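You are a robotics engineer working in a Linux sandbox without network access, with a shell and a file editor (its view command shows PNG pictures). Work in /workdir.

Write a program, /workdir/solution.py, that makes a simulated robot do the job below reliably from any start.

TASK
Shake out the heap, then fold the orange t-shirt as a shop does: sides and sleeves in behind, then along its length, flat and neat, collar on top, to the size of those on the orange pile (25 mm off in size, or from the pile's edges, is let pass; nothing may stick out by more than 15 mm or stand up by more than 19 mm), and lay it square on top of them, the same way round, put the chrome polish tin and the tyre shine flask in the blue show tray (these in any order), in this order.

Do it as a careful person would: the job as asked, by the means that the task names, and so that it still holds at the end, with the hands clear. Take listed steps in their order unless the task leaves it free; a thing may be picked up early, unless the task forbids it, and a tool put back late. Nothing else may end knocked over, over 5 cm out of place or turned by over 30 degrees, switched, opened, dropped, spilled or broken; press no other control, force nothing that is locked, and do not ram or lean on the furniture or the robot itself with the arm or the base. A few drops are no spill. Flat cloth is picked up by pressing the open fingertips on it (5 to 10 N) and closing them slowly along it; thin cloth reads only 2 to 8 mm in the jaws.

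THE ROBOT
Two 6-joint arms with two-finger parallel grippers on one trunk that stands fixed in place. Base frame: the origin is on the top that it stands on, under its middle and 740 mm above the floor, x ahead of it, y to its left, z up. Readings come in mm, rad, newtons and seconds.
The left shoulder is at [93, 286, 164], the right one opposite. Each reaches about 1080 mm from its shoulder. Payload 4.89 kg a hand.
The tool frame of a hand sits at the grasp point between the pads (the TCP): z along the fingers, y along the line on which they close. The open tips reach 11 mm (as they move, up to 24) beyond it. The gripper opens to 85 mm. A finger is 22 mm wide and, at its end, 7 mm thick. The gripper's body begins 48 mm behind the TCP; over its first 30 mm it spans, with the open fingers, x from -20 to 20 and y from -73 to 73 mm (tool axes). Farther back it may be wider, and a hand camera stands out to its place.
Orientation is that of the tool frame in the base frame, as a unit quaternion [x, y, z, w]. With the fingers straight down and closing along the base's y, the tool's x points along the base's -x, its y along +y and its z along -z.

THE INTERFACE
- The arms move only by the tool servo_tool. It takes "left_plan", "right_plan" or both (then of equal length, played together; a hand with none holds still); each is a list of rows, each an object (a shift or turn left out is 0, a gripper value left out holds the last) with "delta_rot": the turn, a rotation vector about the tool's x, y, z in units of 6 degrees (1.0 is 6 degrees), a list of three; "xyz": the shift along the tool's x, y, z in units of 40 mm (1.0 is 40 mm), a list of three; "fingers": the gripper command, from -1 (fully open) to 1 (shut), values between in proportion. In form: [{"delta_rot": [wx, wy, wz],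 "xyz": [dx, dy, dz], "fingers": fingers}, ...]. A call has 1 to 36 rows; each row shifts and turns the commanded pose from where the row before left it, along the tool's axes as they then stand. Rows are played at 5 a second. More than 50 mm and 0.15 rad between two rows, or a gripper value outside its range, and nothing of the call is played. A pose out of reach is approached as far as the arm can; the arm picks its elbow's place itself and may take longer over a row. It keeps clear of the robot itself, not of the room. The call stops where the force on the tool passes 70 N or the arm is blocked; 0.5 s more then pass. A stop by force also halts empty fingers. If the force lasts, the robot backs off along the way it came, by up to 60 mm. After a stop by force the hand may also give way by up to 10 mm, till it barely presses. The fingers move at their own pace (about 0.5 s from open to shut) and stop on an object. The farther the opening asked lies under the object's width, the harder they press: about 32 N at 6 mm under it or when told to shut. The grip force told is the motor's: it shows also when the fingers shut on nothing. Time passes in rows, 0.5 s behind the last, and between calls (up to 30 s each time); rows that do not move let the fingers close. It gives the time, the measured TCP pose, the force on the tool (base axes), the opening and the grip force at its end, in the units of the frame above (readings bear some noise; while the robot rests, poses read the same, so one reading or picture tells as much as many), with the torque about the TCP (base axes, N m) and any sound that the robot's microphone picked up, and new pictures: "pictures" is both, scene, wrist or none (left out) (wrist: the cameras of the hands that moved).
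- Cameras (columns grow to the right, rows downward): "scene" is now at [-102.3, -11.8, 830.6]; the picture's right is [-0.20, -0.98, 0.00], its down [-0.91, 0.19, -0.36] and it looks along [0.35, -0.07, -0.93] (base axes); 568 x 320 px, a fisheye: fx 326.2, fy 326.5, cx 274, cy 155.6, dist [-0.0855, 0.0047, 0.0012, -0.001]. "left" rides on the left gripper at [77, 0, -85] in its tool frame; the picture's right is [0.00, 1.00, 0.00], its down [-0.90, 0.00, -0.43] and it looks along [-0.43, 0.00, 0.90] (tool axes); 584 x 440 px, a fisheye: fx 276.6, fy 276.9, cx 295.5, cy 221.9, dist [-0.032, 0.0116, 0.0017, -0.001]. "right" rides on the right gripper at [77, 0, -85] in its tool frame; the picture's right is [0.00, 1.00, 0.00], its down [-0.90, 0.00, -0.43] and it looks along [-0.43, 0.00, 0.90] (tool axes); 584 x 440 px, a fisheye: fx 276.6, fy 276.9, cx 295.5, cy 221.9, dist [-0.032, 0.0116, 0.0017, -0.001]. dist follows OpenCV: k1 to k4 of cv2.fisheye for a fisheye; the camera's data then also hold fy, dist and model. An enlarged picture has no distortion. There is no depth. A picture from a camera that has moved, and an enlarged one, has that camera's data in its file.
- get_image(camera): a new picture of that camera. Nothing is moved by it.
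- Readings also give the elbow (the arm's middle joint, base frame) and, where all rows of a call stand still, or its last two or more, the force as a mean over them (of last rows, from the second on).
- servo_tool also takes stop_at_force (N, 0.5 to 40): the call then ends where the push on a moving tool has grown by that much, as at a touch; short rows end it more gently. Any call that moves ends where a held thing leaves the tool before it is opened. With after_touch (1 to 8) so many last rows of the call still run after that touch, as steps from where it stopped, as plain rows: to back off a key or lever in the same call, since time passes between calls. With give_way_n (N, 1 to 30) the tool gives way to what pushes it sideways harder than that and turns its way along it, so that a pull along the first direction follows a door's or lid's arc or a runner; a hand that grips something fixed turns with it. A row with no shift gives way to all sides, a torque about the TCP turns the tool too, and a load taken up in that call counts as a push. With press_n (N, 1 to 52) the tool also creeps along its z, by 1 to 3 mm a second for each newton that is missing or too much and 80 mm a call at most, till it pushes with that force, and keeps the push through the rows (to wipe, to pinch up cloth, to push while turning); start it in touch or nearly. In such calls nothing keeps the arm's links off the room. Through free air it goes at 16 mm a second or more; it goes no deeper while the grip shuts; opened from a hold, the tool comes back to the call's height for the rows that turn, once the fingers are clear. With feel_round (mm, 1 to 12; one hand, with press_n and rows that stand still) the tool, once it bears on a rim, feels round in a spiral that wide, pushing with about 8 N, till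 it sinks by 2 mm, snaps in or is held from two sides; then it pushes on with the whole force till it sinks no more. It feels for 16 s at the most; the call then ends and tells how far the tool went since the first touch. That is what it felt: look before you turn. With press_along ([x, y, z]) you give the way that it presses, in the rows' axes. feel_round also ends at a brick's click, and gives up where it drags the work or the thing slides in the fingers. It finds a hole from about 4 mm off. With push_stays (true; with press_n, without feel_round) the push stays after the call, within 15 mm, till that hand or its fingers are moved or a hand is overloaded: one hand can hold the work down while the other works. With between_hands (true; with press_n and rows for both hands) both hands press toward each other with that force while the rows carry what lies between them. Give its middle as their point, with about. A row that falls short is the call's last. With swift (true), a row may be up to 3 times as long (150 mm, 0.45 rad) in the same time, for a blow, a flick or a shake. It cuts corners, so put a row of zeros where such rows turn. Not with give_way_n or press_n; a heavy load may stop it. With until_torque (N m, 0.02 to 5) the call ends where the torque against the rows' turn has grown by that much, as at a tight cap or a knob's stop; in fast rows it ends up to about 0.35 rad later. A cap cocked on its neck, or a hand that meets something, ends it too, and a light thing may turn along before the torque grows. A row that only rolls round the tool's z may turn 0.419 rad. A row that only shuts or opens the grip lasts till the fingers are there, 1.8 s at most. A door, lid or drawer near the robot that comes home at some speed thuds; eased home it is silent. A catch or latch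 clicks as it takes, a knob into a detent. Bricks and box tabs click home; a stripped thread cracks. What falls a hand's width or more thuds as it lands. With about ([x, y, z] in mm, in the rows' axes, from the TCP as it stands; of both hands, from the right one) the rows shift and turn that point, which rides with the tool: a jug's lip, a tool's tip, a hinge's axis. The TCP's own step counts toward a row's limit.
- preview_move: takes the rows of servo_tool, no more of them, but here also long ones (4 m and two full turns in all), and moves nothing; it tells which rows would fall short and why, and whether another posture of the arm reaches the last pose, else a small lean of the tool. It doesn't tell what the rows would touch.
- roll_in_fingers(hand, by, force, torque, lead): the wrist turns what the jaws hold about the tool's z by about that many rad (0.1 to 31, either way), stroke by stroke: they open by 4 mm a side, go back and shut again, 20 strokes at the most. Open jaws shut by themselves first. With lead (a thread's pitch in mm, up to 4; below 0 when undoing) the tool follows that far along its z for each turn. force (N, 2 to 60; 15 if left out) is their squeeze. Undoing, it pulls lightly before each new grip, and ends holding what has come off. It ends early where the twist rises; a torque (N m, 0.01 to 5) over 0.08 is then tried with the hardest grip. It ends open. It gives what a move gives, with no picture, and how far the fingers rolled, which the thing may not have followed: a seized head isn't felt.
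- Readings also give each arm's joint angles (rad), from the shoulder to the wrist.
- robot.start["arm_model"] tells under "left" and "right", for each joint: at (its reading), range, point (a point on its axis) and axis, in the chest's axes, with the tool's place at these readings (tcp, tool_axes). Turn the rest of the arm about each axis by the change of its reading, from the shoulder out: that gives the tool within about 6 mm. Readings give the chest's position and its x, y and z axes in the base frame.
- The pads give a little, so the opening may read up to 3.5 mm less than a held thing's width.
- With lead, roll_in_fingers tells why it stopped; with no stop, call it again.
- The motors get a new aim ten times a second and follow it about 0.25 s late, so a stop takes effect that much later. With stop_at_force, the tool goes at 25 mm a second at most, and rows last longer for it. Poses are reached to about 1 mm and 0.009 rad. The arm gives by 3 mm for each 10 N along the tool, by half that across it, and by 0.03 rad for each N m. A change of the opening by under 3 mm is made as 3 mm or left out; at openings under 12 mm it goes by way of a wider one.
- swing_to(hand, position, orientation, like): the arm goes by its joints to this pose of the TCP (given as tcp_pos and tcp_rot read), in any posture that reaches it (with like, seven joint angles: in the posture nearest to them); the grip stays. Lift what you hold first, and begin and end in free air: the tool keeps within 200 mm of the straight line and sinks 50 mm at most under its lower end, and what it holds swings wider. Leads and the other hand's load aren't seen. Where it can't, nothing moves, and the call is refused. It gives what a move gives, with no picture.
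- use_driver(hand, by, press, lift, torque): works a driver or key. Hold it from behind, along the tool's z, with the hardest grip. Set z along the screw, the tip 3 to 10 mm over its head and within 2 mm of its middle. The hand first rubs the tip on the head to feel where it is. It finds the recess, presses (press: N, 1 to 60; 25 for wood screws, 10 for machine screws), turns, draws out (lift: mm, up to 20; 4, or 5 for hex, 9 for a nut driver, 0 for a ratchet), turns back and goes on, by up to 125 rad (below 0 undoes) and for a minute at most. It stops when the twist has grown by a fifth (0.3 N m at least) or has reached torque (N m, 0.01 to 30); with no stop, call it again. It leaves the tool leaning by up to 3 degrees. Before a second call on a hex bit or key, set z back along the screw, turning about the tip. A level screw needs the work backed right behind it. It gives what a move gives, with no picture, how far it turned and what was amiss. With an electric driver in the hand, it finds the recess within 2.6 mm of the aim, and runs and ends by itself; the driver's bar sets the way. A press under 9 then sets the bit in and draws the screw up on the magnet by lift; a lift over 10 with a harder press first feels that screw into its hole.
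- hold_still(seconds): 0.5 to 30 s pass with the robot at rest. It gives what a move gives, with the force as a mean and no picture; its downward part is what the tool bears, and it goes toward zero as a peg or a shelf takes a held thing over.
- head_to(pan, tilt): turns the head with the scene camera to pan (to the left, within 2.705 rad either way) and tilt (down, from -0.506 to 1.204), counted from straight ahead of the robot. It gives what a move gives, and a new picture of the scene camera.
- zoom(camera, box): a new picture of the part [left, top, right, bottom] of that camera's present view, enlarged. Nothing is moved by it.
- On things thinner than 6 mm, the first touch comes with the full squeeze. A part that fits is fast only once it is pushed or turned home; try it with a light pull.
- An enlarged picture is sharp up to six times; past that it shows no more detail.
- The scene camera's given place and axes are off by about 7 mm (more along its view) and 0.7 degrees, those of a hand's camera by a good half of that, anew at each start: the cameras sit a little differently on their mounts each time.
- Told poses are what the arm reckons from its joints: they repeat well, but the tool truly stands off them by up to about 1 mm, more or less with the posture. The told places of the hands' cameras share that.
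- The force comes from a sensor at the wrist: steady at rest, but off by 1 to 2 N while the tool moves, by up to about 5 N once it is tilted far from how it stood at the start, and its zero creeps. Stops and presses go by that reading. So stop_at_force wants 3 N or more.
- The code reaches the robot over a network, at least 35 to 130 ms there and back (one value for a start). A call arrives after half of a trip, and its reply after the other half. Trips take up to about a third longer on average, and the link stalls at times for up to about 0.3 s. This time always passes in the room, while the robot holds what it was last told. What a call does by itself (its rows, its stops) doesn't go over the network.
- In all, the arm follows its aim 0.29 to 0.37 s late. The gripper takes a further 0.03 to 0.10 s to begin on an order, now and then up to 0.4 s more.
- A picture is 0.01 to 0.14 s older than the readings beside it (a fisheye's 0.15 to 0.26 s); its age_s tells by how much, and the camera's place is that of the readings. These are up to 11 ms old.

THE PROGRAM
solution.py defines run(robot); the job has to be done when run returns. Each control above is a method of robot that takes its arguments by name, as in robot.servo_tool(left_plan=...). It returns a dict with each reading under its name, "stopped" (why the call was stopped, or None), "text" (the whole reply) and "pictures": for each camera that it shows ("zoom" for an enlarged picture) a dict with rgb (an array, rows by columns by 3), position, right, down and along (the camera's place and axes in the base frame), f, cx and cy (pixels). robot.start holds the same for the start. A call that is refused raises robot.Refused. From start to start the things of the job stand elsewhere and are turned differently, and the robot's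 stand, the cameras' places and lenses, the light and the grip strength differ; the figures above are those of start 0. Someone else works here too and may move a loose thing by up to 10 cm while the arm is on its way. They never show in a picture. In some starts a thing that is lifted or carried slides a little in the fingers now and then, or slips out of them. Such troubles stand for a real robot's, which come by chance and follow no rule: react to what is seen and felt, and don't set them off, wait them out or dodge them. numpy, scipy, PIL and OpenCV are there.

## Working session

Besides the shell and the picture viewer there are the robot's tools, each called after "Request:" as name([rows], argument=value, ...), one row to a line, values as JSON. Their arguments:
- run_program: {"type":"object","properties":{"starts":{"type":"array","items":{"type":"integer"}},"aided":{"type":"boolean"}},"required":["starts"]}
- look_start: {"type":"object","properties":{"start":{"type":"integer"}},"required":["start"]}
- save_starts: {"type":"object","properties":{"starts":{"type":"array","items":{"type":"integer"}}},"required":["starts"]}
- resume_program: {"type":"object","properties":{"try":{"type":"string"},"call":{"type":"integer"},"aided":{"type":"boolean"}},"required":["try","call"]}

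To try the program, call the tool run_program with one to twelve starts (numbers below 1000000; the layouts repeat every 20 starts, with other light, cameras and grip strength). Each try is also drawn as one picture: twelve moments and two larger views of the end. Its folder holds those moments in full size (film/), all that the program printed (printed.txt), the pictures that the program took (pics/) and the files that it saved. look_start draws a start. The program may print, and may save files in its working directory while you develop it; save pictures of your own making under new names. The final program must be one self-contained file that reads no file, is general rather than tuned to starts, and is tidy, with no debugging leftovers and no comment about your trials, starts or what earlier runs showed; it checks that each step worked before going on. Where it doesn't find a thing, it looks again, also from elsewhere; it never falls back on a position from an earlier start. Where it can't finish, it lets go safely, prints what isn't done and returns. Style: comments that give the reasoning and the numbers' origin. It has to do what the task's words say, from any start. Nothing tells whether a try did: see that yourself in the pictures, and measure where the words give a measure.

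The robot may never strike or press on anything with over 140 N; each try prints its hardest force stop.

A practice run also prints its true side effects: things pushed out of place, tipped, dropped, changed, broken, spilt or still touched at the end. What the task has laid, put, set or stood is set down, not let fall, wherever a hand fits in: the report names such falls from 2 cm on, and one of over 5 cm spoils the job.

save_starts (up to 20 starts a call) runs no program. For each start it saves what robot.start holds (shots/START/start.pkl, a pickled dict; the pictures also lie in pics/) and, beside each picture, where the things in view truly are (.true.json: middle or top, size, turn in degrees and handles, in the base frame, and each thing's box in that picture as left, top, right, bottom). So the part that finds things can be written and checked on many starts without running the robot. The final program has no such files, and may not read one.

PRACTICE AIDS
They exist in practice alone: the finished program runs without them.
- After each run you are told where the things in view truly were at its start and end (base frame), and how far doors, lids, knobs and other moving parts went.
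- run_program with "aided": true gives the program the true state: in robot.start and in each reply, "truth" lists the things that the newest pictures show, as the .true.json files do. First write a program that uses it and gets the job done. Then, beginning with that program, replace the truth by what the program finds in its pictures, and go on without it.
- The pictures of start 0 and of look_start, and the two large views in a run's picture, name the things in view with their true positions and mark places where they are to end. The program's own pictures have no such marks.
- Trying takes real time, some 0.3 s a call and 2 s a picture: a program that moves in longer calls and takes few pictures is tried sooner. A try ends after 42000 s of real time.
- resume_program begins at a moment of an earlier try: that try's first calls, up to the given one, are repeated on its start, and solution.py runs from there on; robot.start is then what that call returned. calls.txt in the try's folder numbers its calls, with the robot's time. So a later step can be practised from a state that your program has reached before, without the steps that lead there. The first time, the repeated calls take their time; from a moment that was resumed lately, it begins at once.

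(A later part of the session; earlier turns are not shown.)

```bash
cd /workdir && cat w/hx.py w/r1.py w/r2.py w/v10.py w/dry.py w/lg.sh w/show.py w/rv.py
```

```text
# ======================================================================== trial harness
import time, pickle, traceback
_LOG = open('log.txt', 'w'); _print = print
def print(*a, **k):
    _LOG.write(' '.join(str(x) for x in a) + '\n'); _LOG.flush()
np.set_printoptions(precision=1, suppress=True)
STARTPOS = [[523, 396], [624, 342], [548, 304], [461, 524], [495, 264], [552, 251], [520, 293], [537, 335], [575, 407], [482, 287], [529, 187], [610, 331], [543, 307], [570, 378], [497, 261], [501, 252], [502, 250], [540, 152], [526, 390], [571, 359]]
def B3(p): return TO_BENCH.apply(p)
def I(p): return np.round(p).astype(int).tolist()
class Logged:
    def __init__(s, robot):
        s.r = robot; s.start = robot.start; s.Refused = robot.Refused; s.n = 0; s.T = {}; s.log = []; s.t0 = time.time(); s.lastT = None
        for th in reversed(robot.start.get('truth') or []): s.T[th['name']] = th
    def __getattr__(s, name):
        def call(**k):
            t = time.time(); o = getattr(s.r, name)(**k); s.n += 1
            for th in reversed(o.get('truth') or []): s.T[th['name']] = th
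            line = '%3d %-10s %2d wall %5.1f' % (s.n, name, len(k.get('left_plan') or k.get('right_plan') or []), time.time() - t)
            if 'left_tcp_pos' in o:
                line += ' t=%.1f' % o['time_s']
                for h in (L, R):
                    if name == 'servo_tool' and h + '_plan' in k:
                        r = TO_BENCH * Rotation.from_quat(o[h + '_tcp_rot']); g = min(o[h + '_grip_width'], 85)
                        p = Pose.of(B3(o[h + '_tcp_pos']) + tip_reach(g) * r.apply(UP), r)
                        line += ' | %s %s y%d l%d w%.1f g%d F%s' % (h[0].upper(), p.tips, p.yaw / DEG, norm(p.lean) / DEG, g, o[h + '_gripper_force'], B3(o[h + '_contact_force']))
            print(line, (o.get('stopped') or '')[:160])
            for l in o.get('text', '').split('\n'):
                if any(w in l for w in ('reach', 'sound', 'short', 'heard')): print('      !', l[:260])
            th = s.T.get('orange t-shirt')
            if th and th != s.lastT:
                s.lastT = th; print('      T', I(B3(th['own_corners'])), I(B3(th['neck'])), th['lies_open'], th['top_z'])
            s.log.append((s.n, name, '', {a: b for a, b in o.items() if a != 'pictures'}))
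            pickle.dump(s.log, open('log.pkl', 'wb'))
            return o
        return call
def show(v):
    if isinstance(v, Box): return 'Box(%s %.1fdeg %dx%d)' % (v.middle, angle_of(v.axis) / DEG - 90, v.width, v.length)
    if isinstance(v, Blob): return 'Blob(%s area %d fill %.2f)' % (show(v.box), v.area, v.fill)
    if isinstance(v, (tuple, list)): return '(' + ', '.join(map(show, v)) + ')'
    if isinstance(v, dict): return show(list(v.values()))
    return getattr(v, '__name__', None) or str(v)
def traced(f):
    def g(self, *a, **k):
        print('==', f.__name__, show(a), 'min %.1f' % ((time.time() - self.robot.t0) / 60)); r = f(self, *a, **k)
        if r is not None: print('  ->', f.__name__, show(r))
        return r
    return g
for _n in 'survey find_pile find_shirt put_down shake_out lay_diagonal lay_flat strip_site fold_sides fold_length slide_pile stack return_pile locate put_in_tray'.split():
    if hasattr(Job, _n): setattr(Job, _n, traced(getattr(Job, _n)))
def save_view(blob, name, pts=()):
    m = blob.map; im = np.ascontiguousarray(np.clip(m.rgb * 140, 0, 255).astype(np.uint8)[:, :, ::-1])
    cv2.polylines(im, [m.cells(blob.outline)], True, (0, 255, 0), 1)
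    for p in pts: cv2.circle(im, tuple(int(x) for x in m.cells(p)), 3, (255, 0, 0), -1)
    cv2.imwrite('v_%s.png' % name, im.transpose(1, 0, 2)[::-1, ::-1])
def truth_box(t): return Box(B3(t['centre'])[:2], left_of(heading(wrap((t['yaw'] - 45) * DEG, np.pi))), *t['size'][:2])
def which(robot): return int(np.argmin(norm(np.array(STARTPOS) - robot.start['left_tcp_pos'][:2])))
def report(job):
    print('shift', job.shift, 'edges', job.right_edge, job.left_edge, 'things_end %.0f lane %.0f' % (job.things_end, job.lane), show(job.home))
    for n, t in job.robot.T.items():
        if t.get('size') and 'centre' in t: print('   truth', n, show(truth_box(t)), 'max u %.0f' % truth_box(t).corners()[:, 0].max())
def attempt(job, f, *a):
    try: return f(*a)
    except (Trouble, job.robot.Refused) as e:
        print('!!! TROUBLE', f.__name__, e); job.notes.append(str(e)[:60])
class Shape:
    edge = Blob.edge
    def __init__(s, box):
        c = box.corners(); s.outline = np.vstack([np.linspace(c[i], c[(i + 1) % 4], 400) for i in range(4)])
def rehearse(job, early=True):
    arms = job.arms; edge = job.right_edge; lane = job.lane
    real_gap = arms.gap; arms.gap = lambda h: max(real_gap(h), 3)
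    job.withdraw(OVERVIEW)
    far = min(job.home.corners()[:, 0].min() + 15, 710); hem = min(edge + 25, -430)
    if early:
        attempt(job, job.shake_out, job.heap)
        if arms.asked[R] > 20:
            attempt(job, job.take, {R: pinch(R, vec(lane - 45, edge + 80), 77 * DEG, 60)}); attempt(job, job.lay_diagonal, 735)
        job.withdraw(OVERVIEW)
        attempt(job, job.lay_flat, vec(lane - 15, min(edge + 550, 70)), vec(lane - 110, edge + 50)); job.withdraw(OVERVIEW)
    body = Box(vec(far - 229, max(hem - 16, edge) + 311), vec(0, 1), 458, 622)
    attempt(job, job.fold_sides, body.point(143, 300), body.point(143, -295)); job.withdraw(OVERVIEW)
    end, axis = job.strip_site(613)
    strip = Box(end - 137 * right_of(axis) + 317 * axis, axis, 275, 667); fold = strip.point(0, 333 - 362)
    attempt(job, job.fold_length, Shape(strip), strip)
    packet = Box(fold + (edge + 20 - fold[1] + 185) * axis, axis, 280, 370); print('packet', show(packet))
    attempt(job, job.stack, packet); 
    attempt(job, job.return_pile)
    arms.gap = real_gap
def rehearsal(job):
        job.heap = sh = job.find_shirt(); save_view(sh, 'heap')
        tip = sh.outline[np.argmax(norm(sh.outline - sh.middle))]; inward = sh.inward(tip)
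        job.take({L: pinch(L, tip + 18 * inward, wrap(angle_of(inward) + 65 * DEG, np.pi) - 65 * DEG, 70)}, 6)
        p = job.arms.pose(L)
        job.arms.move({L: [p.but(z=300), Pose((640, -50), 780, 0), Pose((680, job.left_edge + 250), 780, 0), Pose((680, job.left_edge + 330), 500, 0), Pose((680, job.left_edge + 330), 100, 0), Pose((680, job.left_edge + 330), 100, 0, gap=85)]}, 140)
        rehearse(job, False); report(job)
        attempt(job, job.put_in_tray, find_flask, FLASK_WIDTH, 55, 52, 1); attempt(job, job.put_in_tray, find_tin, TIN_WIDTH, 22, 38, -1)
        job.withdraw(OVERVIEW)
CURRENT = ['']; SPLITS = {}; SNAP = [0]
def snap(robot, name):
    z = robot.zoom(camera='scene', box=[124, 0, 444, 320])['pictures']['zoom']; SNAP[0] += 1
    cv2.imwrite('s_%02d_%s.png' % (SNAP[0], name), z['rgb'][:, :, ::-1])
_move = Arms.move; _depth = [0]
def _split_move(self, ways, step=48, **o):
    count = max(map(len, ways.values())); steps = list(np.broadcast_to(step, count))
    cuts = SPLITS.get(CURRENT[0], []) if count >= 9 and not _depth[0] and len(ways) == 2 and self.asked[L] < 20 else []
    _depth[0] += 1
    try:
        for a, b in zip([0] + cuts, cuts + [count]):
            _move(self, {h: w[min(a, len(w) - 1):b] for h, w in ways.items()}, steps[a:b], **o)
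            if b < count: snap(self.robot, '%s%d' % (CURRENT[0], b))
    finally: _depth[0] -= 1
Arms.move = _split_move
def named(n):
    f = getattr(Job, n)
    def g(self, *a):
        CURRENT[0] = n
        try: return f(self, *a)
        finally: CURRENT[0] = ''
    g.__name__ = n; setattr(Job, n, g)
for _n in 'shake_out lay_diagonal lay_flat fold_sides fold_length stack'.split(): named(_n)
def chain(job, minutes, last='', force=True):
    robot = job.robot
    for k in range(12):
        shirt = job.find_shirt(); save_view(shirt, '%02d_%s' % (k, last)); snap(robot, 'after_' + last)
        if time.time() - robot.t0 > minutes * 60: job.notes.append('TIME'); return
        try:
            action, *args = job.next_action(shirt); th = robot.T.get('orange t-shirt') or {}
            print('print', shirt.print_middle(), 'collar', shirt.collar(), 'chosen', action.__name__)
            if shirt.fill > 0.7: print('as_folded', show(as_folded(shirt)))
            if force and last == 'fold_sides' and action.__name__ != 'fold_length' and shirt.fill > 0.68 and shirt.box.length > 560 and shirt.box.width < 400:
                action, args = job.fold_length, (shirt, as_folded(shirt)[0]); print('FORCED')
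            if force and last == 'fold_length' and action.__name__ != 'stack' and shirt.fill > 0.68 and shirt.box.length < 480:
                action, args = job.stack, (as_folded(shirt)[0],); print('FORCED')
            if action.__name__ == 'shake_out' and time.time() - robot.t0 > 42 * 60: job.notes.append('LATE'); return
            last = action.__name__; job.notes.append(last); action(*args)
            if last == 'stack':
                snap(robot, 'stacked'); job.return_pile(); save_view(job.pile_seen, 'pile'); snap(robot, 'returned'); return True
        except Trouble as e:
            print('!!! TROUBLE', e); job.notes.append(str(e)[:50]); snap(robot, 'trouble'); job.put_down(); last = 'trouble'
def run(robot):
    job = Job(Logged(robot)); job.notes = []; n = which(robot); globals().update(VARIANTS.get(n, {})); print('layout', n, VARIANTS.get(n))
    try:
        job.robot.head_to(pan=0.48, tilt=0.76); job.survey(); report(job)
        if n in REHEARSE: SPLITS.clear(); rehearsal(job)
        elif chain(job, MINUTES):
            job.put_in_tray(find_flask, FLASK_WIDTH, 55, 52, 1); job.put_in_tray(find_tin, TIN_WIDTH, 22, 38, -1); job.withdraw(OVERVIEW)
        report(job)
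    except Exception: print(traceback.format_exc()); job.notes.append('CRASH')
    _print(job.notes)
SPLITS.update({'lay_diagonal': [3], 'fold_sides': [5], 'fold_length': [3, 5], 'stack': [3, 6]})
REHEARSE = []; MINUTES = 64
VARIANTS = {1: dict(TUCK_HEIGHT=300, TUCK_FLAT=80), 17: dict(TUCK_HEIGHT=380, TUCK_FLAT=0, CARRY_FROM_COLLAR=100),
            7: dict(TUCK_HEIGHT=330, TUCK_FLAT=40, CARRY_FROM_COLLAR=130, QUICK=True), 0: dict(TUCK_HEIGHT=330, TUCK_FLAT=20, Z_TURN=305),
            6: dict(TUCK_HEIGHT=270, TUCK_FLAT=120, QUICK=True), 16: dict(TUCK_HEIGHT=350, TUCK_FLAT=30, Z_TURN=280, Z_BEYOND=30)}
# kinematic dry run of the rehearsal: a fake robot that follows the rows with IK
import sys,pickle,os,numpy as np
from scipy.spatial.transform import Rotation as Rot
os.makedirs('/tmp/dry',exist_ok=True); os.chdir('/tmp/dry')
K={}; exec(open('/workdir/w/lib0.py').read().replace("'log.txt'","'x.txt'"),K)
S={}; exec(''.join(open(f'/workdir/w/{n}.py').read() for n in ('p1','p2','p3','hx','r1')),S); globals().update({k:v for k,v in S.items() if k!='print' and not k.startswith('__')})
class Fake:
    Refused=KeyError
    def __init__(s,n):
        s.start=pickle.load(open(f'/workdir/shots/{n}/start.pkl','rb')); s.st={k:v for k,v in s.start.items() if k not in('pictures','text')}
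        s.arm={h:K['Arm'](s.start['arm_model'][h],np.array(s.start['chest position'])) for h in('left','right')}
        s.q={h:s.arm[h].at.copy() for h in s.arm}; s.t=0
    def servo_tool(s,left_plan=None,right_plan=None,swift=False,**k):
        for h,pl in(('left',left_plan),('right',right_plan)):
            if not pl: continue
            p=np.array(s.st[h+'_tcp_pos']); R=Rot.from_quat(s.st[h+'_tcp_rot'])
            for i,r in enumerate(pl):
                d=np.array(r['xyz'])*40; w=np.array(r['delta_rot'])*np.radians(6); f=3 if swift else 1
                assert np.linalg.norm(d)<=50*f and np.linalg.norm(w)<=.15*f,(d,w)
                p=p+R.apply(d); R=R*Rot.from_rotvec(w); q=s.arm[h].ik(p,R,s.q[h])
                if 'fingers' in r: s.st[h+'_grip_width']=max(3,(1-r['fingers'])*42.5)
                if q is None: S['print']('   IKFAIL',h,i,B3(p).round(),s.q[h].round(2))
                else:
                    if np.abs(q-s.q[h]).max()>0.7: S['print']('   JUMP',h,i,(q-s.q[h]).round(2))
                    s.q[h]=q
            s.st[h+'_joint angles']=list(s.q[h]); s.st[h+'_tcp_pos']=list(p); s.st[h+'_tcp_rot']=list(R.as_quat())
        s.t+=0.2*len(left_plan or right_plan)+.6; s.st['time_s']=round(s.t,1)
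        return dict(s.st,text='',stopped=None)
LAY={1:(-490,275,921,4,14),0:(-440,230,850,21,0),3:(-390,337,941,70,-1),17:(-490,270,815,-23,-6),18:(-490,337,916,-4,-17),7:(-490,320,947,-23,4)}
class Heap:
    outline=np.array([[480.,-170],[600,-300],[650,-200]]); middle=np.array([600.,-230])
    def inward(s,p): return np.array([0.9,-0.43])
for n in map(int,sys.argv[1:]):
    S['print']('START',n); e,te,pu,pv,py=LAY[n]
    job=Job(Logged(Fake(n))); job.notes=[]; job.right_edge=e; job.left_edge=e+810; job.things_end=te; job.home=job.pile=Box(vec(pu,pv),heading((90+py)*DEG),286,372); job.lane=(te+job.home.corners()[:,0].min())/2
    job.heap=Heap()
    def pic(h): raise Trouble('no picture')
    job.picture=pic
    sp=job.slide_pile
    def slide(goal): sp(goal); job.true=goal
    def fp(near,top=0,beside=None): job.withdraw(Pose(near+vec(17,0),440,0)); return job.true
    job.true=job.pile; job.slide_pile=slide; job.find_pile=fp
    rehearse(job)
#!/bin/bash
# lg.sh run_dir from_pattern [n]: compact log
grep -v -E 'hold_still|zoom ' /workdir/runs/$1/log.txt | awk '/^      T/{if($0==p)next; p=$0} {print}' | sed -e 's/servo_tool/s/; s/  */ /g; s/\.[0-9]\([] ,]\)/\1/g' | awk -v pat="$2" '$0~pat{f=1} f' | head -${3:-60} | cut -c1-${W:-230}
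import sys,glob,os
sys.path.insert(0,'/workdir/w')
from geo import *
# show.py run_dir pattern... -> w/t.png
d=sys.argv[1]; a=[]
sc=float(os.environ.get('SC',1)); cols=int(os.environ.get('COLS',3))
for pat in sys.argv[2:]:
    for f in sorted(glob.glob(f'/workdir/runs/{d}/{pat}')):
        im=cv2.imread(f); im=cv2.resize(im,None,fx=sc,fy=sc,interpolation=cv2.INTER_AREA)
        cv2.putText(im,f.split('/')[3][:12]+' '+os.path.basename(f)[:-4],(4,14),0,0.45,(0,255,0),1); a.append(im)
cv2.imwrite('/workdir/w/t.png',tile(a,cols))
# load helpers for offline study of a run: views(run) -> list of (call, Picture, truth)
import sys,pickle,glob,json,os,re,numpy as np,cv2
exec(''.join(open(f'/workdir/w/{n}.py').read() for n in ('p1','p2','p3')))
np.set_printoptions(precision=1,suppress=True)
def loadz(f,shift=np.zeros(3)):
    j=json.load(open(f[:-4]+'.json')); j['rgb']=np.ascontiguousarray(cv2.imread(f)[:,:,::-1]); return Picture(j,shift)
def info(run):
    t=open(f'/workdir/runs/{run}/log.txt').read(); m=re.search(r'shift \[(.*?)\] edges (\S+) (\S+)',t)
    return np.array(m[1].split(),float),float(m[2]),float(m[3])
def truth_at(run,call):
    th=None
    for n,_,_,o in pickle.load(open(f'/workdir/runs/{run}/log.pkl','rb')):
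        if n>call: break
        for t in o.get('truth') or []:
            if t['name']=='orange t-shirt': th=t
    return th
def draw(m,pts=(),lines=(),step=50,label=''):
    im=np.ascontiguousarray(np.clip(m.rgb*150,0,255).astype(np.uint8)[:,:,::-1].transpose(1,0,2)[::-1,::-1]); H,W=im.shape[:2]
    px=lambda p:(int(round(W-1-(p[1]-m.low[1])/m.cell)),int(round(H-1-(p[0]-m.low[0])/m.cell)))
    for u in range(int(np.ceil(m.low[0]/step))*step,int(m.low[0]+H*m.cell),step):
        y=px((u,0))[1]; im[y,::4]=255; cv2.putText(im,str(u),(0,y),0,.35,(255,255,0),1)
    for v in range(int(np.ceil(m.low[1]/step))*step,int(m.low[1]+W*m.cell),step):
        x=px((0,v))[0]; im[::4,x]=255
        if v%100==0: cv2.putText(im,str(v),(x-10,H-3),0,.35,(255,255,0),1)
    for l in lines: cv2.polylines(im,[np.array([px(p) for p in l])],True,(0,255,0),1)
    for p,c in pts: cv2.circle(im,px(p),3,c,-1)
    cv2.putText(im,label,(30,12),0,.45,(0,255,0),1); return im
def tile(a,cols):
    h=max(i.shape[0] for i in a); w=max(i.shape[1] for i in a); o=np.zeros((h*((len(a)+cols-1)//cols),w*cols,3),np.uint8)
    for k,i in enumerate(a): o[k//cols*h:k//cols*h+i.shape[0],k%cols*w:k%cols*w+i.shape[1]]=i
    return o
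def views(run):
    """[(call, file, name)] of the find_shirt pictures"""
    t=open(f'/workdir/runs/{run}/log.txt').read().split('\n'); zs=[int(l.split()[0]) for l in t if re.match(r'\s*\d+ zoom',l)]
    fs=sorted(glob.glob(f'/workdir/runs/{run}/pics/*zoom.png')); out=[]; last=None; act='heap'
    for l in t:
        if re.match(r'\s*\d+ zoom',l): last=int(l.split()[0])
        m=re.match(r'== (shake_out|lay_flat|fold_sides|fold_length|stack|put_down|\w*lay\w*|\w*fold\w*)',l)
        if m: act=m[1]
        if '-> find_shirt' in l: out.append((last,fs[zs.index(last)],act))
    return out
def B3(p): return TO_BENCH.apply(p)
```

```bash
cd /workdir && cat sim/c2.py sim/go.sh; for k in 4 5 6 7; do echo "#### k$k"; cat sim/k$k.py; done
```

```text
from ops import *
import cl
S=28.6
def gmesh(h):
    half=[(229,0),(229,400),(291,372),(352,490),(229,586),(76,667),(40,649)]
    poly=np.array(half+[(0,645)]+[(-x,y) for x,y in half[::-1]],np.float32); cl.POLY=poly
    B=[]
    for a,b in zip(poly,np.roll(poly,-1,0)):
        n=max(1,int(round(np.linalg.norm(b-a)/h))); B+=[a+(b-a)*i/n for i in range(n)]
    I=[(i*h,j*h) for i in range(-30,31) for j in range(50) if cv2.pointPolygonTest(poly,(float(i*h),float(j*h)),True)>0.55*h]
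    P=np.vstack([B,I]).astype(float); rs=np.random.RandomState(0)
    T=Delaunay(P+rs.randn(*P.shape)*0.05).simplices
    def ar(t): a,b=P[t[1]]-P[t[0]],P[t[2]]-P[t[0]]; return abs(a[0]*b[1]-a[1]*b[0])/2
    return P,np.array([t for t in T if cv2.pointPolygonTest(poly,tuple(map(float,P[t].mean(0))),True)>1 and ar(t)>20])
cl.mesh=gmesh
def make(h=S,**k): return Sim(h,**{'k':4e5,'dt':7e-4,**k})
def pinch2(s,a,b,w=40):
    """a,b: material points"""
    s.pinch({'L':(s.at(*a)[:2].copy(),0),'R':(s.at(*b)[:2].copy(),0)},w); return s.grips['L']['p'].copy(),s.grips['R']['p'].copy()
def zfold(s,xf=143,turnL=290,turnR=290,beyond=45,w=280):
    L,R=pinch2(s,(xf,600),(xf,20)); L=L+7*Y; R=R-7*Y; L[2]=R[2]=0; L[0]=R[0]=xf
    def two(t,z,zr=None): return {'L':L+X*t+z*Z,'R':R+X*t+(zr or z)*Z}
    s.move(two(-50,120),300); s.move(two(-130,330),400); s.move(two(-70,515),400); s.move(two(-70,500),40)
    s.move(two(-w-beyond,turnL,turnR)); s.wait(0.1); s.move(two(-150,135)); s.move(two(-40,30)); s.move(two(0,6),150); s.release()
def prof(s,ys): return [tuple(np.round(edges(s,y)).astype(int).tolist()) for y in ys]
def scoop2(s,y,layers=2,inset=27):
    a,b=edges(s,y); return press(s,{'R':np.array([a+inset,y]),'L':np.array([b-inset,y])},layers,(27,15))
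def path(s,g,st,speed=240):
    for y,z in st: s.move({h:g[h]+Y*y+Z*z for h in g},speed)
def hem(s): return [s.at(x,0).round().astype(int).tolist() for x in (-229,0,229)]
def widths(s,n=6):
    ys=np.linspace(s.X[:,1].min()+20,s.X[:,1].max()-55,n); return [int(np.diff(np.round(edges(s,y)))[0]) for y in ys]
def edges(s,y):
    a,b=s.X[s.e[:,0]],s.X[s.e[:,1]]; m=(a[:,1]-y)*(b[:,1]-y)<0; t=(y-a[m,1])/(b[m,1]-a[m,1]); x=a[m,0]+t*(b[m,0]-a[m,0]); return x.min(),x.max()
class Shell(Sim):
    """bending torque proportional to the angle"""
    def __init__(s,h,c=20,**k):
        Sim.__init__(s,h,c=0,**k); P=s.P; E={}
        for t in s.T:
            for i in range(3): E.setdefault(tuple(sorted((t[i],t[(i+1)%3]))),[]).append(t[(i+2)%3])
        H=np.array([(a,b,o[0],o[1]) for (a,b),o in E.items() if len(o)==2]); s.H=H
        e=P[H[:,1]]-P[H[:,0]]; l=np.linalg.norm(e,axis=1); e/=l[:,None]; hs=[];ts=[]
        for j in (2,3):
            d=P[H[:,j]]-P[H[:,0]]; hs.append(np.abs(d[:,0]*e[:,1]-d[:,1]*e[:,0])); ts.append((d*e).sum(1)/l)
        s.h1,s.h2=hs; area=cv2.contourArea(cl.POLY)/s.n; s.kb=G/area*c**3*l/((hs[0]+hs[1])/2); m=len(H); r=np.arange(m)
        def M(j,t): return sp.csr_matrix((np.r_[np.ones(m),-(1-t),-t],(np.tile(r,3),np.r_[H[:,j],H[:,0],H[:,1]])),(m,s.n))
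        s.M1,s.M2=M(2,ts[0]),M(3,ts[1]); s.M1t,s.M2t=s.M1.T.tocsr(),s.M2.T.tocsr(); s.th0=np.zeros(m); s.Q=s.Q*0; s.k4=0; s.plast=None
    def load(s,f): s.X,s.V,s.sgn,s.th0=pickle.load(open(f,'rb')); s.age=99; s.grips={}; s.k4=0
    def save(s,f): pickle.dump((s.X,s.V,s.sgn,s.th0),open(f,'wb'))
    def sub(s):
        if s.k4%2==0:
            X=s.X; e=X[s.H[:,1]]-X[s.H[:,0]]; e/=np.sqrt(dot(e,e))[:,None]
            n1=cross(e,s.M1@X); n2=cross(s.M2@X,e); n1/=np.sqrt(dot(n1,n1))[:,None]+1e-9; n2/=np.sqrt(dot(n2,n2))[:,None]+1e-9
            th=np.arctan2(dot(cross(n2,n1),e),dot(n1,n2)); th=s.th0+(th-s.th0+np.pi)%(2*np.pi)-np.pi; T=-s.kb*(th+0.5*(th-s.th0)); s.th0=th
            s.Fb=s.M1t@(n1*(T/s.h1)[:,None])+s.M2t@(n2*(T/s.h2)[:,None])
        s.k4+=1; s.V+=s.Fb*s.dt; Sim.sub(s)
HEX=mesh
def make(h=S,grid=True,**k):
    cl.mesh=gmesh; gmesh(h)
    if not grid: cl.mesh=HEX
    return Shell(h,**{'k':4e5,'dt':7e-4,**k})
ENS=[dict(h=20,grid=1,c=29,mu=0.4,muc=1.0),dict(h=20,grid=0,c=28,mu=0.45,muc=1.0)]
def heights(s,z0=0):
    lo=s.X[:,:2].min(0)-4; n=(np.ptp(s.X[:,:2],axis=0)/4+3).astype(int); H=np.zeros(n)
    for a in np.linspace(0,1,8):
        for b in np.linspace(0,1-a,8):
            p=s.X[s.T[:,0]]*a+s.X[s.T[:,1]]*b+s.X[s.T[:,2]]*(1-a-b); i=((p[:,:2]-lo)/4).astype(int); np.maximum.at(H,(i[:,0],i[:,1]),p[:,2]-z0)
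    v=H[H>0.5]; return 'h50/90/max %d/%d/%d'%tuple(np.percentile(v,[50,90,100]))
def rep(s,n=6): return '%s %s %s'%(widths(s,n),s.info().split(' top')[0],heights(s))
def hemrep(s): y0=s.X[:,1].min(); return 'hem %s'%[(int(s.at(x,0)[0]),int(s.at(x,0)[1]-y0)) for x in (-229,0,229)]
def align(s,side=1,ys=None):
    y0,y1=s.X[:,1].min(),s.X[:,1].max(); ys=np.linspace(y0+50,y1-70,7); p=np.polyfit(ys,[edges(s,y)[side] for y in ys],1)
    r=Rot.from_euler('z',np.arctan(p[0])); s.X=r.apply(s.X); s.X[:,1]-=s.X[:,1].min(); s.X[:,0]-=np.mean([edges(s,y)[side] for y in ys-y0]); s.age=99
def pin(s,spec,layers,r): return press(s,spec,layers,r)
def rz(d): return Rot.from_euler('z',d,degrees=True)
export OMP_NUM_THREADS=1 OPENBLAS_NUM_THREADS=1; cd /workdir/sim; (python3 $1 0 > /tmp/l0 2>&1 & python3 $1 1 > /tmp/l1 2>&1; wait); cat /tmp/l0 /tmp/l1; python3 -c "
from cl import *
sheet(pickle.load(open('/tmp/o0.pkl','rb'))+pickle.load(open('/tmp/o1.pkl','rb')),${2:-8}); im=cv2.imread('/workdir/w/t.png'); cv2.imwrite('/workdir/w/t.png',cv2.resize(im,None,fx=${3:-.5},fy=${3:-.5},interpolation=cv2.INTER_AREA))"
#### k4
from c2 import *
import sys
SH=[]; part=int(sys.argv[1]); t0=time.time()
for name,back,top in (('b70',70,0),('b95',95,-10)):
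    s=make(**ENS[part])
    L,R=pinch2(s,(-143,612),(-215,14)); span=np.hypot(*(L-R)[:2]); F=0
    yR=14; yL=yR+(L[1]-R[1])+10
    def two(uL,zL,uR,zR): return {'L':np.array([uL,yL,zL]),'R':np.array([uR,yR,zR])}
    s.move(two(-150,150,-200,200),300); s.move(two(-200,480,-200,550),400); s.move(two(-520,520,-390,590),400); s.wait(.2)
    s.move(two(-520,485,-390,555),150); s.move(two(-390,385,-385,458)); s.move(two(-180,185,-180,258)); s.move(two(-30,35,top-10,95))
    s.move(two(-5,14,top-35,62),150); s.move(two(0,10,-back,16),150); s.release()
    print('A',name,rep(s),prof(s,[20,150,300,450,600]),hemrep(s),s.at(-352,490).round(),s.at(0,300).round()); s.draw('A'+name); s.save(f'A{name}{part}.pkl'); SH+=s.shots
pickle.dump(s.shots if 0 else SH,open(f'/tmp/o{part}.pkl','wb')); print(time.time()-t0)
#### k5
from c2 import *
import sys
part=int(sys.argv[1]); t0=time.time(); s=make(**ENS[part])
for hf,short in ((0.42,0),(0.3,0)):
    s.load(f'Ab70{part}.pkl'); align(s)
    W=282
    tip=s.at(352,490)[:2]+[18,-4]; hm=s.at(229,0)[:2]+[20,14]; s.pinch({'L':(tip,0),'R':(hm,0)},40); a={h:s.grips[h]['p'].copy() for h in 'LR'}
    b={h:np.array([-2*W-a[h][0]-14,a[h][1],a[h][2]]) for h in a}
    arc(s,a,b,hf=hf,zend=12); s.release(); print('B',hf,rep(s),prof(s,[20,150,300,450,600]),hemrep(s)); s.draw('B')
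    if hf==0.42: s.save(f'B{part}.pkl')
for mode in ('v','u'):
    s.load(f'B{part}.pkl'); top=s.X[:,1].max(); y0=min(s.at(100,0)[1],s.at(-100,0)[1]); xa,xb=edges(s,40)
    if mode=='v': g=press(s,{'R':np.array([xa+40,y0+20]),'L':np.array([xb-40,y0+20])},2,(12,20))
    else: g=scoop2(s,y0+18)
    d=top-362-(y0+18); drag=290; f=d-drag
    path(s,g,[(-60,50),(f-.8*d,.55*d),(f-.3*d,.85*d),(f+.3*d,.85*d),(f+.75*d,.5*d),(f+d-25,25)]); s.release()
    print('hem',mode,rep(s),hemrep(s),'top moved',round(top-s.X[:,1].max()),'gap',round(s.X[:,1].max()-s.at(0,0)[1])); s.draw('hem'+mode); s.save(f'H{mode}{part}.pkl')
for mode in ('two','one'):
    s.load(f'Hv{part}.pkl'); lo,hi=s.X.min(0),s.X.max(0); c=(lo+hi)/2; c[2]=0
    spec={'R':c[:2]+[0,-130],'L':c[:2]+[0,70]} if mode=='two' else {'L':c[:2]+[0,-15]}
    g=press(s,spec,3,(42,11))
    for k in range(1,7):
        r=rz(-15*k); s.move({h:c+r.apply(g[h]-c) for h in g},200,rot=r)
    s.release(); s.X=rz(90).apply(s.X-c)+c; print('rot',mode,rep(s),hemrep(s)); s.draw('rot'+mode); s.save(f'T{mode}{part}.pkl')
pickle.dump(s.shots,open(f'/tmp/o{part}.pkl','wb')); print(time.time()-t0)
#### k6
from c2 import *
import sys
part=int(sys.argv[1]); t0=time.time(); s=make(**ENS[part])
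s.load(f'B{part}.pkl'); top=s.X[:,1].max(); y0=s.at(0,0)[1]; xa,xb=edges(s,40)
g=press(s,{'R':np.array([xa+40,y0+20]),'L':np.array([xb-40,y0+20])},2,(12,20)); print(top,y0,g)
d=top-368-(y0+20); drag=290; f=d-drag
for y,z in [(-60,50),(f-.8*d,.55*d),(f-.3*d,.85*d),(f+.3*d,.85*d),(f+.75*d,.5*d),(f+d-25,25)]:
    path(s,g,[(y,z)]); print(round(y),round(z),'top',s.X[:,1].max().round(),'hem',s.at(0,0).round(),'min',s.X[:,1].min().round(),s.at(0,645).round()); s.draw('',az=90,el=3,c=(0,200,100))
s.release(); print('top',s.X[:,1].max().round(),'hem',s.at(0,0).round(),'min',s.X[:,1].min().round(),rep(s)); s.draw('',az=90,el=3,c=(0,200,100))
pickle.dump(s.shots,open(f'/tmp/o{part}.pkl','wb')); print(time.time()-t0)
#### k7
from c2 import *
import sys
part=int(sys.argv[1]); t0=time.time(); s=make(**ENS[part])
def hemfold(name,st,drag=290):
    s.load(f'B{part}.pkl'); top=s.X[:,1].max(); y0=s.at(0,0)[1]; xa,xb=edges(s,40)
    g=press(s,{'R':np.array([xa+40,y0+20]),'L':np.array([xb-40,y0+20])},2,(12,20))
    for i,(y,z) in enumerate(st):
        s.move({h:g[h]+Y*y+Z*z for h in g},rot=rx(-90))
    s.release(); print(name,'drag',round(top-s.X[:,1].max()),'gap',round(s.X[:,1].max()-s.at(0,0)[1]),'hem',s.at(0,0)[1].round(),rep(s)); s.draw(name)
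hemfold('a',[(-50,60),(-220,170),(-90,255),(70,255),(190,160),(245,45)]); s.save(f'H{part}.pkl')
hemfold('b',[(-50,60),(-220,170),(-90,225),(70,225),(190,140),(245,45)])
hemfold('c',[(-50,60),(-230,130),(-120,180),(70,180),(190,120),(245,45)])
def frame(th,be,sg):
    # pitch th about x (collar end up and over), no edge bend in the model
    return rx(th)
for nose,over in ((45,0),(20,0),(45,25)):
    s.load(f'H{part}.pkl'); y0,y1=s.X[:,1].min(),s.X[:,1].max(); hemy=s.at(0,0)[1]; yg=hemy-22
    g=scoop2(s,yg,4); t=yg-y0; 
    st=[(-20,110,25),(-90,t+30,50),(-130,t+70,90)]
    for y,z,th in st: s.move({h:g[h]+Y*y+Z*z for h in g},rot=rx(th))
    E=-420  # final place of the grips
    st=[(E+t-25,t+65,180-nose),(E+t-25,t-10,180-nose),(E+90,90,180-nose),(E-over,25,180-nose),(E,3,180)]
    for i,(y,z,th) in enumerate(st):
        s.move({h:g[h]+Y*y+Z*z for h in g},rot=rx(th))
        if i==3: s.draw('',az=90,el=3)
    s.release(); print('flip',nose,over,rep(s),'grip to collar',round(y1-yg),'->',round(yg+E-s.X[:,1].min()),hemrep(s)); s.draw('flip')
pickle.dump(s.shots,open(f'/tmp/o{part}.pkl','wb')); print(time.time()-t0)
```

```bash
cd /workdir && ls runs/010_start1 runs/010_start1/* | head -60; SC=0.8 COLS=4 python3 w/show.py '010_start[176]' 'v_*'
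```

```text
runs/010_start1/calls.txt
runs/010_start1/film.png
runs/010_start1/log.pkl
runs/010_start1/log.txt
runs/010_start1/printed.txt
runs/010_start1/s_01_after_.png
runs/010_start1/s_02_lay_diagonal3.png
runs/010_start1/s_03_after_shake_out.png
runs/010_start1/s_04_after_lay_flat.png
runs/010_start1/s_05_fold_sides5.png
runs/010_start1/s_06_after_fold_sides.png
runs/010_start1/s_07_fold_length3.png
runs/010_start1/s_08_fold_length5.png
runs/010_start1/s_09_after_fold_length.png
runs/010_start1/s_10_stack3.png
runs/010_start1/s_11_stack6.png
runs/010_start1/s_12_stacked.png
runs/010_start1/s_13_trouble.png
runs/010_start1/s_14_after_trouble.png
runs/010_start1/solution.py
runs/010_start1/v_00_.png
runs/010_start1/v_01_shake_out.png
runs/010_start1/v_02_lay_flat.png
runs/010_start1/v_03_fold_sides.png
runs/010_start1/v_04_fold_length.png
runs/010_start1/v_05_trouble.png

runs/010_start1:
calls.txt
film.png
log.pkl
log.txt
printed.txt
s_01_after_.png
s_02_lay_diagonal3.png
s_03_after_shake_out.png
s_04_after_lay_flat.png
s_05_fold_sides5.png
s_06_after_fold_sides.png
s_07_fold_length3.png
s_08_fold_length5.png
s_09_after_fold_length.png
s_10_stack3.png
s_11_stack6.png
s_12_stacked.png
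s_13_trouble.png
s_14_after_trouble.png
solution.py
v_00_.png
v_01_shake_out.png
v_02_lay_flat.png
v_03_fold_sides.png
v_04_fold_length.png
v_05_trouble.png
```

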